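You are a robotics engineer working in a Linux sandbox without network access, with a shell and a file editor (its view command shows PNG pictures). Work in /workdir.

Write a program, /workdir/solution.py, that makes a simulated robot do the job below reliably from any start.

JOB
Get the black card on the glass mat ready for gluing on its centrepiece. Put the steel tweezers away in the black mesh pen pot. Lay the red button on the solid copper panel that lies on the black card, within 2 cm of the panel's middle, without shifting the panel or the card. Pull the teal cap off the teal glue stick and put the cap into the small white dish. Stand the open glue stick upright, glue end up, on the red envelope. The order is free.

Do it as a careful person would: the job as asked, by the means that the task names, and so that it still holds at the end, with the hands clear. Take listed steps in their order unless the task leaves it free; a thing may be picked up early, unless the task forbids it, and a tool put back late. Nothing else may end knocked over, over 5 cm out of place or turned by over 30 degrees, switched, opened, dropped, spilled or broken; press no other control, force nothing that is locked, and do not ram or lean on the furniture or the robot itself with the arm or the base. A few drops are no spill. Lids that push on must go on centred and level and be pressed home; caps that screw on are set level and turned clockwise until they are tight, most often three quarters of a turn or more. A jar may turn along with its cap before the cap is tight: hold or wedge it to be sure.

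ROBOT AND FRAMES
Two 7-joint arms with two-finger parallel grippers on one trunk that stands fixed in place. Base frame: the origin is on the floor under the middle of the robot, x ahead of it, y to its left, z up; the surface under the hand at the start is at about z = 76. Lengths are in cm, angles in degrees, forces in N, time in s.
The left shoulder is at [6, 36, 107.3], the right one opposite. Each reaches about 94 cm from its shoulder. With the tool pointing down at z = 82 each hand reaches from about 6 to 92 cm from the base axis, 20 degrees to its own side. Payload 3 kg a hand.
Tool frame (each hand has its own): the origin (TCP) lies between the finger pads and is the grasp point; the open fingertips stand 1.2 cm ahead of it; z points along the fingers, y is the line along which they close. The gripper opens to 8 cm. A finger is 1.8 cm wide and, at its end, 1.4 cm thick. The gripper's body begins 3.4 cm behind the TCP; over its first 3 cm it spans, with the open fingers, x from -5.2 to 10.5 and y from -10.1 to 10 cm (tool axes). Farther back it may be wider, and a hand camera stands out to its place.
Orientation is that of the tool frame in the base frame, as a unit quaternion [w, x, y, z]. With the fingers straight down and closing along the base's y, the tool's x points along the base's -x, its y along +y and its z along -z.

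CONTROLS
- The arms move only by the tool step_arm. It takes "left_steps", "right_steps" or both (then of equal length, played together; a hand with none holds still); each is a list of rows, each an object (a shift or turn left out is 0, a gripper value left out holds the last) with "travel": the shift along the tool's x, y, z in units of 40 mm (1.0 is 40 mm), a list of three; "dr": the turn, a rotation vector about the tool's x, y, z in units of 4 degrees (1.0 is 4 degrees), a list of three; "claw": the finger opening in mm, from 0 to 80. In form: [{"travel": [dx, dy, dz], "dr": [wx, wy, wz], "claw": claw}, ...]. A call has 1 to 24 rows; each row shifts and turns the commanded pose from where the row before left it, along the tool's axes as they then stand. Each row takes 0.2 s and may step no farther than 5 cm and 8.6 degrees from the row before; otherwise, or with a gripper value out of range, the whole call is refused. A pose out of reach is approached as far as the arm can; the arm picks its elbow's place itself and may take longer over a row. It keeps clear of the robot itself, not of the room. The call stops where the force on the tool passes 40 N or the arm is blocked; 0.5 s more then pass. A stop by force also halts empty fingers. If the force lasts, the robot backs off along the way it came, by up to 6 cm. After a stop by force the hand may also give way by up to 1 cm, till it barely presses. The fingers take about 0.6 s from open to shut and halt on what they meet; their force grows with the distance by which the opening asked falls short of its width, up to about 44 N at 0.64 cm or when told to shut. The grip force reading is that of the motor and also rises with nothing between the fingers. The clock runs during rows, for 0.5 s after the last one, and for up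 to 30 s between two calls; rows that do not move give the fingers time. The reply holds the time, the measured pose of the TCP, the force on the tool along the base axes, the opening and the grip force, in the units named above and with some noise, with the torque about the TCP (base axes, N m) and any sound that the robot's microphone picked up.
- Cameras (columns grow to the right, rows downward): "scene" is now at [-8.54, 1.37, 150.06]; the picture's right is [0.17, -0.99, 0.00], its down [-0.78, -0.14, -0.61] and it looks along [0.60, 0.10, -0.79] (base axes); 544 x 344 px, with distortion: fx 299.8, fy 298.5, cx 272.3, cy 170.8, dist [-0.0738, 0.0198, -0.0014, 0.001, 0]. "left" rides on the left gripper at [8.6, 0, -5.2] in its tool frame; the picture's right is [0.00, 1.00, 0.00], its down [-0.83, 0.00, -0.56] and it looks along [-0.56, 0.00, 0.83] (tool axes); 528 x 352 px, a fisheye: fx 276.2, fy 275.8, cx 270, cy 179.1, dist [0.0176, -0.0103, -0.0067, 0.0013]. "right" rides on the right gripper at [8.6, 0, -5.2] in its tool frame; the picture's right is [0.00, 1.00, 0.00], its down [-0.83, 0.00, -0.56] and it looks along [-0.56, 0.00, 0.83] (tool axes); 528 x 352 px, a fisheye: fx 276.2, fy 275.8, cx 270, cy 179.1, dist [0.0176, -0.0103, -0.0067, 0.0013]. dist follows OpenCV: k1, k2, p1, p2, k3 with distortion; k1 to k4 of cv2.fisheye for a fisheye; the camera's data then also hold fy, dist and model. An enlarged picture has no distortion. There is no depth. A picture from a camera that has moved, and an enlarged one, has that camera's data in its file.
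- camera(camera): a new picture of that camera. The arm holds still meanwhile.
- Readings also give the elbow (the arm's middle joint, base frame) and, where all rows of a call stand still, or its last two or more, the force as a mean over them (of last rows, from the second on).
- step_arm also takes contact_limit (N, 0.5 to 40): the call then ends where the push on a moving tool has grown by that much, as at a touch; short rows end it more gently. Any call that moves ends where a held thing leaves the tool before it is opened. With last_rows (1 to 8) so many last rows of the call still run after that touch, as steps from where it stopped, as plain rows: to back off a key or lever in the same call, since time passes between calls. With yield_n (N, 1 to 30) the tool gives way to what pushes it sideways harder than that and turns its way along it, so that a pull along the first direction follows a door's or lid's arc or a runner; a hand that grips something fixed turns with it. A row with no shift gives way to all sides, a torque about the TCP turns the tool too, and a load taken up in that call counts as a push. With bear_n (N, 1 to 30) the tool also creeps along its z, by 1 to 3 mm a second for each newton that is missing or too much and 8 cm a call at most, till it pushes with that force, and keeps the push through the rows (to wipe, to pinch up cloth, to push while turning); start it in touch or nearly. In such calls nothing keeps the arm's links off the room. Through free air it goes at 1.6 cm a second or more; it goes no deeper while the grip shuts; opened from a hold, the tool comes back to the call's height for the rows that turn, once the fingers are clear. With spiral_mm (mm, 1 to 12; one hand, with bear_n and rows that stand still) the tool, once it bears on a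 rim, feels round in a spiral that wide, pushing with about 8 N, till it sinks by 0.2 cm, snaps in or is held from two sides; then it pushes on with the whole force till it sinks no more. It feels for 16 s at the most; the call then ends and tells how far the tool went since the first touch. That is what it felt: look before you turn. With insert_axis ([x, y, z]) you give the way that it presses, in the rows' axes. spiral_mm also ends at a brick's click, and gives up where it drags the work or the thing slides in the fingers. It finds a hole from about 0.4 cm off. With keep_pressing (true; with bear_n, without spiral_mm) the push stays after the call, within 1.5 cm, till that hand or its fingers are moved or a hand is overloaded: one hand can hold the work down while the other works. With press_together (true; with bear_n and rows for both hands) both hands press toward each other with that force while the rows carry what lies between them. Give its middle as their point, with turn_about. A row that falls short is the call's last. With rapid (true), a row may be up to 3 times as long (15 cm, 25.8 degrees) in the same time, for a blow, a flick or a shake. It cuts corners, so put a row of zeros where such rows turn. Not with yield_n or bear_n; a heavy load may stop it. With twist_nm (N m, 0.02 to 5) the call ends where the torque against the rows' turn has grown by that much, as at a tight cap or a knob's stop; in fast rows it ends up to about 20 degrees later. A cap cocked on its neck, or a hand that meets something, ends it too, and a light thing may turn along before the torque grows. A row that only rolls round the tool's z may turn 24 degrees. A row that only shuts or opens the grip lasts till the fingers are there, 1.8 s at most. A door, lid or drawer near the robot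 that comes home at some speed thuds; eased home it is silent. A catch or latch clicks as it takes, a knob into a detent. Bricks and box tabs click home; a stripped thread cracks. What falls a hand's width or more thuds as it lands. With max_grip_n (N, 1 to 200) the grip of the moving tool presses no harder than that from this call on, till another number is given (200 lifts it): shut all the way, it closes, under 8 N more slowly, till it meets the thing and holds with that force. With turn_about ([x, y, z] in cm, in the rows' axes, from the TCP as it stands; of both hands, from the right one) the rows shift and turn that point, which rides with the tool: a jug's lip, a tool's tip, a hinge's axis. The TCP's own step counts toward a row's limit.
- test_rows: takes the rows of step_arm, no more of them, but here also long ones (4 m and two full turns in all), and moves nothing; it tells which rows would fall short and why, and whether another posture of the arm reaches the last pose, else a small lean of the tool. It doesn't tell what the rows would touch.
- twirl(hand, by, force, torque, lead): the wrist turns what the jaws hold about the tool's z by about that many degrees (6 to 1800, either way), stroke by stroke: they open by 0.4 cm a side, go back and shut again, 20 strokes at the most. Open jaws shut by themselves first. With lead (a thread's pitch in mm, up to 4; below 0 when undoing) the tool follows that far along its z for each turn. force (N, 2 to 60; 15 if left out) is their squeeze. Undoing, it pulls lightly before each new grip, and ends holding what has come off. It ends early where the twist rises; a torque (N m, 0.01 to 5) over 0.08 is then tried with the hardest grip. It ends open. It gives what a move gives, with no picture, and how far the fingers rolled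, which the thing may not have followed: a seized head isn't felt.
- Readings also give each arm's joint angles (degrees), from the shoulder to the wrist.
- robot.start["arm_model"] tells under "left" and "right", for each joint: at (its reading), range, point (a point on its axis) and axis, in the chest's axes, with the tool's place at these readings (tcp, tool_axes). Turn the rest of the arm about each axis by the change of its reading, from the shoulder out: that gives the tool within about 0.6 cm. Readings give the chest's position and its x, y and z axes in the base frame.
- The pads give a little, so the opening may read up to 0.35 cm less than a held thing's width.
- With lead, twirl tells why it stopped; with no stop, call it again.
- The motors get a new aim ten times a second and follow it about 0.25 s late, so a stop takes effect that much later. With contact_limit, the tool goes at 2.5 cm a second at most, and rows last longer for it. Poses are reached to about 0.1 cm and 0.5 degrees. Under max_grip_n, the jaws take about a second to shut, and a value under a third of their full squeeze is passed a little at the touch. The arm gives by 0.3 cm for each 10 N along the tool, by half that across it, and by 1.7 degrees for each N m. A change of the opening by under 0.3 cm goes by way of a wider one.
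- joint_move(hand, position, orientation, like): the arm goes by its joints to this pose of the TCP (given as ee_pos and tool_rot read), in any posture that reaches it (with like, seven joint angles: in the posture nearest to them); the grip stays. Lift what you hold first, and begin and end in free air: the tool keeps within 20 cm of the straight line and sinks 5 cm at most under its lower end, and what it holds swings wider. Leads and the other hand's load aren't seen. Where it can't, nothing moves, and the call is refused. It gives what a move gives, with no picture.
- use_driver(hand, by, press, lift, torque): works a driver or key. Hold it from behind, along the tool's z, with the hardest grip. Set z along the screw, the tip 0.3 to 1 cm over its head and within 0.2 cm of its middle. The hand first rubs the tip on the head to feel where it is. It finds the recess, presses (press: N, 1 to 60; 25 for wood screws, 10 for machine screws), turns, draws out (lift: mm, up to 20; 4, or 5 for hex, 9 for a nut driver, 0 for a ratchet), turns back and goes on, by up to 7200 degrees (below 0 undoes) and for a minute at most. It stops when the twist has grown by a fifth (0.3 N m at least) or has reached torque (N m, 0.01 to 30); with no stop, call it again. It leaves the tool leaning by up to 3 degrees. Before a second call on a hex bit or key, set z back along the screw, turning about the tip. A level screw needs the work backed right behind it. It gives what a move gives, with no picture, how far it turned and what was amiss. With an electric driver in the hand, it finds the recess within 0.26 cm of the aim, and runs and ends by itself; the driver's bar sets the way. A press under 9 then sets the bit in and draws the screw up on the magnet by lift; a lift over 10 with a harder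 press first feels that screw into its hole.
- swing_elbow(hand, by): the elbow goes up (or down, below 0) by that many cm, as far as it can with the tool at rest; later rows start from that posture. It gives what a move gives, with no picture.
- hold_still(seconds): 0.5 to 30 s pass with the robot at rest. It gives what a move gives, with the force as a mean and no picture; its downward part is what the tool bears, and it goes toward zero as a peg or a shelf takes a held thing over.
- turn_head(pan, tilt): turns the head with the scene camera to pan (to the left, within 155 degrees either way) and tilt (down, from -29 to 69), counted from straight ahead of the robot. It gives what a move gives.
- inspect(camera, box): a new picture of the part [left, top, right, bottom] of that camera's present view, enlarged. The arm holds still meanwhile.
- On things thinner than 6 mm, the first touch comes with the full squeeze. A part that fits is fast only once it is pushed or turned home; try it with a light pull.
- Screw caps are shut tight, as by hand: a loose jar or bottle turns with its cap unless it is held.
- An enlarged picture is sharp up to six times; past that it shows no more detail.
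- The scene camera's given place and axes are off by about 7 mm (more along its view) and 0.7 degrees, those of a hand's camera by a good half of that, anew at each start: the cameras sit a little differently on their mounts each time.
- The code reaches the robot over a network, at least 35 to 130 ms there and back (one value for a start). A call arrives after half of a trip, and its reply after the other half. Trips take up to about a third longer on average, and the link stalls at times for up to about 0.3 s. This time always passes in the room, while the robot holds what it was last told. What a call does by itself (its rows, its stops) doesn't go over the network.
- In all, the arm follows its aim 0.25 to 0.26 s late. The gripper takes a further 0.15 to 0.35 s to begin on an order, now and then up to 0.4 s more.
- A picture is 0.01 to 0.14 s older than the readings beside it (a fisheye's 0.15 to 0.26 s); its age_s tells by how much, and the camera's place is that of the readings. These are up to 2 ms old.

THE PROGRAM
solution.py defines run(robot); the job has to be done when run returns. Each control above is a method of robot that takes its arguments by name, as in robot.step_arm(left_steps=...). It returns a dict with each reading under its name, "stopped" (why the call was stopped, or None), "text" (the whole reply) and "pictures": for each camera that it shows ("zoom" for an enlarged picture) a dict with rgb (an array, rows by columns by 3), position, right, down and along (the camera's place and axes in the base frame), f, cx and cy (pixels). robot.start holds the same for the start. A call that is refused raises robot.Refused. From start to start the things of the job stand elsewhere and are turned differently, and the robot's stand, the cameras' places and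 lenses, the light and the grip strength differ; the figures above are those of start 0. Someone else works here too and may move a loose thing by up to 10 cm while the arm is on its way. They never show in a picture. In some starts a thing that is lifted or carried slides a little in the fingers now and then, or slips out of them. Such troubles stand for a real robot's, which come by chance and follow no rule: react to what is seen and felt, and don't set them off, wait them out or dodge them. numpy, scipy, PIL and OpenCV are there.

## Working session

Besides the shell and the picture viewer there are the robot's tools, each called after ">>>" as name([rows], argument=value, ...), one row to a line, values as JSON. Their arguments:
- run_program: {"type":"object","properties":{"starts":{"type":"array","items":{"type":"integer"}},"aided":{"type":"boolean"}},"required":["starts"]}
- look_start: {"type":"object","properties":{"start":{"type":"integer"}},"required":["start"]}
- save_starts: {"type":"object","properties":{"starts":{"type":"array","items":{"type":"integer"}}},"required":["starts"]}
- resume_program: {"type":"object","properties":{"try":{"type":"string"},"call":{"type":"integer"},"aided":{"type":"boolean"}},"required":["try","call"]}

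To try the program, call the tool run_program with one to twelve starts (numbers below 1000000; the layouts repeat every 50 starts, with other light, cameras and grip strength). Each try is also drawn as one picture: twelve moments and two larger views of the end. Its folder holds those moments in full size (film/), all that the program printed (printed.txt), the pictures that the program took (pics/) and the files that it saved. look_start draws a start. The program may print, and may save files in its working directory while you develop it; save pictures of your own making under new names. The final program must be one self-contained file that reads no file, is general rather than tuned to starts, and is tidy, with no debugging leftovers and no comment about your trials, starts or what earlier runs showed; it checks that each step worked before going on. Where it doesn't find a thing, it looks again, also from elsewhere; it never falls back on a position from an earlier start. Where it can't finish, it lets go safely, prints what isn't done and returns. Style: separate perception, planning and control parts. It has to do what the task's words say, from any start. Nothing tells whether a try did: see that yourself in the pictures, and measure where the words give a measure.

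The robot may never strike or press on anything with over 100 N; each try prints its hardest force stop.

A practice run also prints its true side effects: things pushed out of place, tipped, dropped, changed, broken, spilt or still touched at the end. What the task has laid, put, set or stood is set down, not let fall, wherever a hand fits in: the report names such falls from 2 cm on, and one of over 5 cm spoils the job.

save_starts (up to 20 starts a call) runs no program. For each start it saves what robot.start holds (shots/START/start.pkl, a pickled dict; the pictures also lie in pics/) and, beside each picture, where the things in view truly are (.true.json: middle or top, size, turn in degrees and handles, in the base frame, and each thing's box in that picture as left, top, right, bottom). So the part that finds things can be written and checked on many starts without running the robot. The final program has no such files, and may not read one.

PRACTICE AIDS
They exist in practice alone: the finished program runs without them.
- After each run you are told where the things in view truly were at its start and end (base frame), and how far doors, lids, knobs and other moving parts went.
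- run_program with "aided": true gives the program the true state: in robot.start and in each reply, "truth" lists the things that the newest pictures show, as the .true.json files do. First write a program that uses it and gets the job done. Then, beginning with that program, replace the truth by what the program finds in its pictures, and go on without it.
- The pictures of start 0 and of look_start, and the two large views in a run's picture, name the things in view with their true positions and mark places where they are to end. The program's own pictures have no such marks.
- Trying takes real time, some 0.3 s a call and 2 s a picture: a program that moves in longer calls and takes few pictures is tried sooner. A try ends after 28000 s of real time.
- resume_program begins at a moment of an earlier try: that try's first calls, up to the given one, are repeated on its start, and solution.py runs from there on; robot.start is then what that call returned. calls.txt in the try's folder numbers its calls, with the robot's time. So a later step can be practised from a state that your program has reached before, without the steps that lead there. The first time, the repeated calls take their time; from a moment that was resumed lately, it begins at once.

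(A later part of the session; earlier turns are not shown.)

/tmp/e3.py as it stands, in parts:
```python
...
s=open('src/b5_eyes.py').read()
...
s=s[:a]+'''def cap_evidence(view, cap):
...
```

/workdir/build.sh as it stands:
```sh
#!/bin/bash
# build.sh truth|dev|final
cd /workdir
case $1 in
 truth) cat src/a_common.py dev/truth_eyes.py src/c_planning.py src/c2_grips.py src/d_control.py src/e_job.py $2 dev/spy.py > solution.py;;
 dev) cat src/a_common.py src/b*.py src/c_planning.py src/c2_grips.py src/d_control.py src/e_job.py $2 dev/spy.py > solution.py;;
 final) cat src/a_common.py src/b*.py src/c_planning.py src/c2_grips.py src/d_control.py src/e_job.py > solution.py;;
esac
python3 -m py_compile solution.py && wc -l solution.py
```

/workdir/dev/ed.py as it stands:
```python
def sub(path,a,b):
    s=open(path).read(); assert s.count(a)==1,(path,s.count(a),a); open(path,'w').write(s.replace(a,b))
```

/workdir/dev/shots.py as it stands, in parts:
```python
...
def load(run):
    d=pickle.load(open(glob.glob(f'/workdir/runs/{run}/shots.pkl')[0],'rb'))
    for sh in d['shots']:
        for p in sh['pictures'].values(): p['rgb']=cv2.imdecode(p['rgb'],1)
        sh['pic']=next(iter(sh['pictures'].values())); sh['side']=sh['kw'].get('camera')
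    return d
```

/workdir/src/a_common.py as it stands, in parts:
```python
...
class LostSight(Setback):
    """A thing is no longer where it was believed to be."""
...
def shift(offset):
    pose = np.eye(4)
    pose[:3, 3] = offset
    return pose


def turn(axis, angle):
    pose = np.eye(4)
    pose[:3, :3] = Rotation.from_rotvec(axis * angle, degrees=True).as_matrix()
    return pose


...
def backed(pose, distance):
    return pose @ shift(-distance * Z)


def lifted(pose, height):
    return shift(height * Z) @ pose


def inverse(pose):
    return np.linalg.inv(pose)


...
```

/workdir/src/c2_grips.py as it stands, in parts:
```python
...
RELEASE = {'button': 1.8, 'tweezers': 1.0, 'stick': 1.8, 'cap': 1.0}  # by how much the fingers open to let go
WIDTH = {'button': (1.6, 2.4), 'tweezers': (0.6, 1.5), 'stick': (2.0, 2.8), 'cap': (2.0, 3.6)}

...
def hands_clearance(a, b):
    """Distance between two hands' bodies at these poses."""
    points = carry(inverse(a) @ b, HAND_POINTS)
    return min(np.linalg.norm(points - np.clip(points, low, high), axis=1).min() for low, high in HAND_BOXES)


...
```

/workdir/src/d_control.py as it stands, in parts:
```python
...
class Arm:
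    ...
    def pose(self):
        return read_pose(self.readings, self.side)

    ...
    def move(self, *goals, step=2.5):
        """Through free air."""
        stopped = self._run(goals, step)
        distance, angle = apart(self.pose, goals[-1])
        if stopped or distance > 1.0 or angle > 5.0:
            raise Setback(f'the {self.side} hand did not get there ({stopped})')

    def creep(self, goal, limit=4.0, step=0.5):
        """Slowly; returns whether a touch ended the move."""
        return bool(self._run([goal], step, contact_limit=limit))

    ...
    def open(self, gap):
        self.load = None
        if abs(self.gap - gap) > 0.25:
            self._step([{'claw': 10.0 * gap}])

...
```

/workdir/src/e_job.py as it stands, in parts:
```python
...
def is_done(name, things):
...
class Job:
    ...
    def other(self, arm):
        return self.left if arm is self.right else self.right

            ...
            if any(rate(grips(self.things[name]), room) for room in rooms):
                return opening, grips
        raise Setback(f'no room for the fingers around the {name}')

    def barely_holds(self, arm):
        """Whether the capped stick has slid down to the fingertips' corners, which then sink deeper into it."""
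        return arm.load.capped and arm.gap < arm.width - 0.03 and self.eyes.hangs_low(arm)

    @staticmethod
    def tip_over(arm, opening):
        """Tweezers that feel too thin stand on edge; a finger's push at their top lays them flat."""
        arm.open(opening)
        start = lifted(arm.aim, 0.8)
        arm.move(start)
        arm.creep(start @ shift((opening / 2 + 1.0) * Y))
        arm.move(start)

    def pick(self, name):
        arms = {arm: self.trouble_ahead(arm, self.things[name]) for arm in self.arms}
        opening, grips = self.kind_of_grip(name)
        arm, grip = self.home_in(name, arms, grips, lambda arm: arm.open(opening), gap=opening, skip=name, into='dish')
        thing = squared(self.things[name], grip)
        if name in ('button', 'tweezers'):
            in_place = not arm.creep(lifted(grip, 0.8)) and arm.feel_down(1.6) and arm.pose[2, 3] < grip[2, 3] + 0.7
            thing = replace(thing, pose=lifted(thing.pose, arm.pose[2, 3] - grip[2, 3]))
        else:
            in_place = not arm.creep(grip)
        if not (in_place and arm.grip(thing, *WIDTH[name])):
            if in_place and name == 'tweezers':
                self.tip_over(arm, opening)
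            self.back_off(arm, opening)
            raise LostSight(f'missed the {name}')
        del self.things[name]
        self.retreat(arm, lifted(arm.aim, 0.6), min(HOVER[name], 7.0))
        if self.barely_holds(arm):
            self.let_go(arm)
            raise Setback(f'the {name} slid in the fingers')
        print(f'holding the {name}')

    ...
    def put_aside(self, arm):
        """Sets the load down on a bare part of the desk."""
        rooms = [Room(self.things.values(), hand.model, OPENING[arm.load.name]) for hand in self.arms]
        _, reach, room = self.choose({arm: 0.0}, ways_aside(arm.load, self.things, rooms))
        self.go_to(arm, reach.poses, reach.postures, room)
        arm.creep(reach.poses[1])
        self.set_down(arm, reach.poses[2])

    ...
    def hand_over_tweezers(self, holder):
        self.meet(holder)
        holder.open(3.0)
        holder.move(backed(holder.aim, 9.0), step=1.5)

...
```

```bash
cd /workdir && cat > dev/edge.py <<'E'

# ---- dev: stand the tweezers on edge, then go on with the tweezers only
class _End(Exception): pass
_ww,_sd,_w,_co,_lg=Job.wants_work,Job.set_down,Job.work,Job.carry_on,last_grip
_st={'edge':True}
Job.wants_work=lambda s,name: name=='tweezers' and _ww(s,name)
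def _sg(load,_sg0=second_grips):
    if not _st['edge']: return _sg0(load)
    holder=inverse(load.pose)
    grips=[(_lg('tweezers')@turn(Z,roll)@turn(X,tilt)@turn(Y,pitch),abs(pitch)/10+abs(tilt)/10) for roll in (90,270) for pitch in (0,) for tilt in (0,-10,10,-20,20,30,-30)]
    clear=[(g,c) for g,c in grips if min(hands_clearance(holder,backed(g,b)) for b in (0,2,4,6))>0.5]
    print('!! clear',len(clear))
    return sorted(clear,key=lambda o:o[1])[:4]
second_grips=_sg
def _carry(s,arm):
    if _st['edge'] and arm.load.name=='tweezers':
        if arm.load.pose[2,0]>-0.8:
            WIDTH['tweezers']=(0.1,1.5)
            s.hand_over_tweezers(arm); t=s.other(arm); print('!! gap',t.gap)
            t.load.pose=t.load.pose@turn(X,90)
            WIDTH['tweezers']=_W0
            return
        _st['edge']=False
        s.put_aside(arm); print('!! laid'); raise LostSight('dev')
    _co(s,arm)
_W0=WIDTH['tweezers']
Job.carry_on=_carry
def _set(s,arm,pose):
    n=arm.load.name; _sd(s,arm,pose)
    if is_done('tweezers',s.things): raise _End
def _work(s):
    try: _w(s)
    except _End: pass
Job.set_down,Job.work,Job.finish=_set,_work,lambda s:None
E
./build.sh dev dev/edge.py; cat src/b3_shapes.py | sed -n 1,113p
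```

```text
2225 solution.py


# ---- What the things look like --------------------------------------------------------

def rings(*circles, count=12):
    """Points on circles about the z axis, each given as (radius, height)."""
    return np.vstack([radius * heading(np.arange(count) * 360 / count) + height * Z for radius, height in circles])


def turned_hull(*circles):
    return rings(*circles, count=40)


def border(size, outward, spacing=3.0):
    """Points all round a level rectangle, so far outside of it."""
    half = np.r_[np.divide(size, 2) + outward, 0]
    points = np.unique(box_points(-half, half + Z, spacing) * [1, 1, 0], axis=0)
    return points[np.isclose(np.abs(points), half)[:, :2].any(1)]


def rod(start, end, count):
    return np.linspace(start, end, count)


def mirrored(*points):
    return np.array([(x, side * y, z) for x, y, z in points for side in (-1, 1)])


def tweezers_shape():
    top = mirrored((-5.8, 0.06, -0.1), (-2, 0.4, 0.2), (0.6, 0.62, 0.25),
                   (3, 0.52, 0.1), (5.6, 0.42, -0.1), (6, 0.22, -0.15))
    body = mirrored(*rod((-1, 0.25, 0.25), (3.5, 0.2, 0), 6))
    legs = np.vstack([rod((-4.8, 0, -0.1), (-2.8, 0, 0), 4), mirrored(*rod((-2.2, 0.12, 0.1), (-1, 0.2, 0.2), 2))])
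    around = mirrored((-3.5, 0.9, 0), (-2, 1.2, 0), (0, 1.4, 0), (2, 1.4, 0),
                      (4, 1.2, 0), (5.5, 1.1, 0), (6.6, 0.2, -0.2))
    handle = mirrored(*rod((4.3, 0.26, 0), (5.6, 0.22, -0.1), 3))
    beside_point = mirrored(*rod((-4.6, 0.42, -0.1), (-5.8, 0.3, -0.1), 3))
    patches = [('steel', body, 1), ('steel', legs, 1), ('steel', handle, 1),
               ('steel', around, -1.3), ('steel', beside_point, -0.8)]
    return Shape(np.vstack([top, top * [1, 1, 0] - 0.2 * Z]), 'steel', patches, 0.45, 0.6, range(0, 360, 6),
                 shift(TWEEZERS_HEIGHT / 2 * Z), least_seen=0.85, crispness=0.25)


def stick_shape(capped):
    label = ('teal or label', rod(0.6 * Z, 5.6 * Z, 6), 1)
    if capped:
        hull = turned_hull((STICK_RADIUS, 0), (CAP_RADIUS, CAPPED_LENGTH))
        patches = [('teal', rings((0.7, 7.0), (0.7, 9.3), count=6), 1), label, ('teal', rings((2.3, 8.5)), -1)]
    else:
        hull = turned_hull((STICK_RADIUS, 0), (STICK_RADIUS, STICK_SHOULDER), (GLUE_RADIUS, STICK_LENGTH))
        patches = [('teal', rings((1.05, 6.1)), 1), ('white', rings((0.5, 8.4), count=6), 1), label,
                   ('teal', rings((2.3, 5.0)), -1)]
    return Shape(hull, 'teal', patches, 0.45, 0.48, least_seen=0.85)


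def topside(radius, low, high, angles=(-35, 0, 35)):
    """For each angle, a row of points along the upper side of a round thing that lies with its x down."""
    return radius * heading(180 + np.array(angles))[:, None] + rod(low * Z, high * Z, 5)


def lying(shape, patches=None):
    """A round shape on its side."""
    patches = [(colour, points.reshape(-1, 3), weight) for colour, points, weight in patches or shape.patches]
    key = patches[0][1][:, 2].mean()
    low, high = shape.hull[:, 2].min(), shape.hull[:, 2].max()
    beyond = [('teal', rod((0, -0.6, z), (0, 0.6, z), 3), -1) for z in (low - 1.5, high + 1.5)]
    return replace(shape, patches=patches + beyond, enough=max(shape.enough, 0.55), yaws=range(0, 360, 12),
                   rest=shift((-key, 0, CAP_RADIUS)) @ turn(Y, 90))


def sheet_shape(size, colour, surround, spacing, enough, rest=0.0):
    """A flat rectangle; surround is the patch just outside of it."""
    inside = np.vstack([border(size, -size[1] / 12, size[1] / 4), border(size, -size[1] / 3.5, size[1] / 4)])
    patches = [(colour, inside, 1), surround]
    return Shape(border(size, 0, 100), colour, patches, spacing, enough, range(0, 180, 10), shift(rest * Z))


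SHAPES = {
    'mat': sheet_shape(MAT_SIZE, 'grey', ('grey', border(MAT_SIZE, 3.0, 8), -1), 3.0, 0.45),
    'envelope': sheet_shape(ENVELOPE_SIZE, 'red', ('red', border(ENVELOPE_SIZE, 0.9), -1.5), 1.2, 0.62),
    'panel': sheet_shape(PANEL_SIZE, 'copper', ('black', border(PANEL_SIZE, 0.65), 1), 0.8, 0.6, rest=0.1),
    'dish': Shape(turned_hull((DISH_RADIUS, DISH_HEIGHT), (3.0, 0)), 'white',
                  [('white', rings((3.0, DISH_HEIGHT), (4.7, DISH_HEIGHT)), 1),
                   ('white', rings((6.4, DISH_HEIGHT), count=24), -0.7)], 0.8, 0.58),
    'pot': Shape(turned_hull((POT_RADIUS, POT_HEIGHT), (POT_RADIUS, POT_HEIGHT - 0.4), (POT_FOOT_RADIUS, 0)), 'black',
                 [('black', rings((1.8, POT_FLOOR), (3.1, POT_FLOOR)), 1),
                  ('black', rings((3.85, POT_HEIGHT - 0.15), count=24), 1),
                  ('black', rings((5.0, 0), count=24), -1)], 0.4, 0.5),
    'button': Shape(turned_hull((0.9, 0.08), (BUTTON_RADIUS, 0.2), (BUTTON_RADIUS, 0.3), (0.9, 0.43)), 'scarlet',
                    [('scarlet or glare', rings((0.35, BUTTON_HEIGHT), (0.8, BUTTON_HEIGHT), count=8), 1),
                     ('scarlet', rings((1.7, 0.1), count=24), -3)], 0.4, 0.62, least_seen=0.8),
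    'tweezers': tweezers_shape(),
    'capped stick': stick_shape(True),
    'open stick': stick_shape(False),
    'cap': Shape(turned_hull((CAP_RADIUS, -CAP_LENGTH / 2), (CAP_RADIUS, CAP_LENGTH / 2)), 'teal',
                 [('teal', rings((0.7, -1.1), (0.7, 1.1), count=6), 1), ('teal', rings((2.4, 0.5)), -1)], 0.5, 0.58,
                 rest=shift(CAP_LENGTH / 2 * Z), least_seen=0.8),
}
SHAPES['lying cap'] = lying(SHAPES['cap'])
SHAPES['lying capped stick'] = lying(SHAPES['capped stick'])
SHAPES['lying open stick'] = lying(SHAPES['open stick'], [('teal', topside(STICK_RADIUS, 0.35, 1.15), 1),
                                                          ('teal or label', topside(STICK_RADIUS, 2.0, 6.0), 1),
                                                          ('grey', topside(GLUE_RADIUS, 7.0, 8.3), 1),
                                                          ('teal', mirrored(*rod((0, 2.3, 1), (0, 2.3, 8), 5)), -1)])

# A pen stands on the pot's floor by the wall and leans on the far side of the rim; its z points to its cap.
PEN_POSES = np.array([frame(foot, 3.02 * heading(bearing) + POT_HEIGHT * Z - foot, Z)
                      for bearing in range(0, 360, 3) for skew in range(-48, 49, 6)
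                      for foot in [0.64 * Z - 2.95 * heading(bearing - skew)]])
PEN_PATCHES = [[(colour, rings(*((0.3, PEN_LENGTH - back) for back in (0.4, 1.6, 2.8, 4.0)), count=4), 1),
                ('grey', rings(*((0.25, height) for height in (2.5, 4.5, 6.5, 8.0, 9.2)), count=3), 1),
                (colour, rings((1.2, PEN_LENGTH - 1), (1.2, PEN_LENGTH - 3), count=6), -0.7)]
               for colour in ('red', 'yellow')]
```

>>> run_program(starts=[612,613], aided=true)

```text
start 612: the program ran to its end; ended at 279 s after 110 calls; force stops 0; side effects: none; picture: runs/049_start612/film.png
truly, at the start (base frame, cm): steel craft tweezers middle [71.6, -12.1, 76.8], turned -122.0 degrees; pen pot middle [22.0, 1.0, 80.9], turned 75.0 degrees; button middle [22.5, 8.7, 76.2], turned 98.0 degrees; copper spacer panel middle [53.7, 9.5, 76.6], turned -93.0 degrees; glue stick middle [40.0, -18.0, 80.3], turned -90.0 degrees; small dish middle [55.2, -12.8, 77.7], turned -55.0 degrees; red envelope middle [36.9, 18.7, 76.0], turned -96.0 degrees; glue stick cap middle [40.0, -18.0, 84.1], turned -90.0 degrees; clear glue cap middle [67.7, 21.1, 78.1], turned -90.0 degrees; short lamp head middle [65.8, -27.5, 133.6], turned to 0.0 degrees (shut -60.0, open 60.0); copper offcut middle [71.3, 30.5, 76.6], turned 70.0 degrees; copper tree base middle [73.0, 16.0, 76.6], turned -63.0 degrees; wide copper tree tier middle [73.5, 17.2, 76.5], turned -30.0 degrees; glass craft mat middle [64.1, 9.7, 76.2], turned -90.0 degrees; copper offcut middle [73.9, 29.9, 76.7], turned -95.0 degrees; copper offcut middle [73.2, 31.6, 76.5], turned 90.0 degrees
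truly, at the end (base frame, cm): steel craft tweezers middle [23.0, -0.1, 81.4], turned 51.0 degrees; pen pot middle [22.0, 1.0, 80.9], turned 75.0 degrees; button middle [22.5, 8.7, 76.2], turned 98.0 degrees; copper spacer panel middle [53.7, 9.5, 76.6], turned -93.0 degrees; glue stick middle [40.0, -18.0, 80.3], turned -90.0 degrees; small dish middle [55.2, -12.8, 77.7], turned -55.0 degrees; red envelope middle [36.9, 18.7, 76.0], turned -96.0 degrees; yellow gel pen cap middle [23.4, 4.3, 86.7], turned 71.0 degrees; red gel pen cap middle [22.4, 4.6, 86.7], turned 74.0 degrees; tweezer leg middle [22.8, -0.5, 81.6], turned to -0.0 degrees (shut 0.0, open 4.0); yellow gel pen middle [22.6, 1.6, 82.2], turned 71.0 degrees; red gel pen middle [21.7, 1.8, 82.2], turned 74.0 degrees; craft glue bottle middle [37.7, -62.0, 77.5], turned -90.0 degrees; glue stick cap middle [40.0, -18.0, 84.1], turned -90.0 degrees; cream card base middle [52.5, -45.5, 76.0], turned -88.0 degrees; white insert paper middle [54.0, -65.5, 76.0]
truly, parts that move: short lamp head turns from -60 (shut) to 60 (open) degrees: 0 at the start, 0 to 0 on the way, 0 at the end; sliding press bed slides from 0 (shut) to 170 (open) mm: 0 at the start, 0 to 0 on the way, 0 at the end; press crank turns from 0 (shut) to 360 (open) degrees: 0 at the start, 0 to 0 on the way, 0 at the end; tweezer leg turns from 0 (shut) to 4 (open) degrees: -0 at the start, -0 to 4 on the way, -0 at the end
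[31] holding the tweezers
[31] !! clear 10
[43] !! gap 0.25
[52] set the tweezers down
[52] !! laid
[52] setback: dev
[83] holding the tweezers
[100] things have changed on the way to the pot; planning anew
[110] set the tweezers down
[110] cpu 82.5

start 613: the program ran to its end; ended at 293 s after 115 calls; force stops 0; side effects: none; picture: runs/049_start613/film.png
truly, at the start (base frame, cm): steel craft tweezers middle [71.6, -7.2, 76.8], turned -122.0 degrees; pen pot middle [28.7, -7.0, 80.9], turned 160.0 degrees; button middle [37.3, 35.3, 76.2], turned 46.0 degrees; copper spacer panel middle [53.7, 14.5, 76.6], turned -93.0 degrees; glue stick middle [40.0, -13.0, 80.3], turned -90.0 degrees; small dish middle [53.8, -7.9, 77.7], turned -98.0 degrees; red envelope middle [34.6, 19.4, 76.0], turned -155.0 degrees; glue stick cap middle [40.0, -13.0, 84.1], turned -90.0 degrees; black card panel middle [53.7, 14.7, 76.5], turned -94.0 degrees; clear glue cap middle [67.7, 26.1, 78.1], turned -90.0 degrees; red gel pen cap middle [25.2, -6.3, 86.7], turned 160.0 degrees; yellow gel pen cap middle [25.5, -5.3, 86.8], turned 160.0 degrees; white background panel middle [56.5, -25.0, 76.0], turned -92.0 degrees; glass craft mat middle [64.1, 14.7, 76.2], turned -90.0 degrees; red gel pen middle [27.8, -7.3, 82.3], turned 160.0 degrees; yellow gel pen middle [28.2, -6.2, 82.3], turned 160.0 degrees
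truly, at the end (base frame, cm): steel craft tweezers middle [30.4, -6.5, 81.6], turned 108.0 degrees; pen pot middle [28.7, -7.0, 80.9], turned 160.0 degrees; button middle [37.3, 35.3, 76.2], turned 46.0 degrees; copper spacer panel middle [53.7, 14.5, 76.6], turned -93.0 degrees; glue stick middle [40.0, -13.0, 80.3], turned -90.0 degrees; small dish middle [53.8, -7.9, 77.7], turned -98.0 degrees; red envelope middle [34.6, 19.4, 76.0], turned -155.0 degrees; yellow gel pen cap middle [25.5, -5.4, 86.7], turned 154.0 degrees; red gel pen cap middle [25.2, -6.3, 86.7], turned 160.0 degrees; tweezer leg middle [30.3, -6.9, 81.8], turned to -0.0 degrees (shut 0.0, open 4.0); yellow gel pen middle [28.2, -6.4, 82.2], turned 154.0 degrees; red gel pen middle [27.8, -7.3, 82.2], turned 160.0 degrees; glue stick cap middle [40.0, -13.0, 84.1], turned -90.0 degrees; copper art deco frame middle [54.6, 4.6, 76.5], turned -95.0 degrees; sliding press bed middle [64.4, 65.0, 81.3], slid to 0.0 (shut 0.0, open 17.0); black card panel middle [53.7, 14.7, 76.5], turned -94.0 degrees
truly, parts that move: sliding press bed slides from 0 (shut) to 170 (open) mm: 0 at the start, 0 to 0 on the way, 0 at the end; press crank turns from 0 (shut) to 360 (open) degrees: 0 at the start, 0 to 0 on the way, 0 at the end; tweezer leg turns from 0 (shut) to 4 (open) degrees: -0 at the start, -0 to 4 on the way, -0 at the end
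[27] things have changed on the way to the tweezers; planning anew
[36] holding the tweezers
[36] !! clear 10
[48] !! gap 0.2
[57] setback: the tweezers is not where it was set down
[77] ~~ survey: tweezers seen [28.38  7.81 76.28] true [29.6, 8.2, 76.3]
[83] ~~ look: tweezers seen [30.23  8.34 76.28] true [29.6, 8.2, 76.3]
[83] things have changed on the way to the tweezers; planning anew
[91] holding the tweezers
[115] set the tweezers down
[115] cpu 91.0
```

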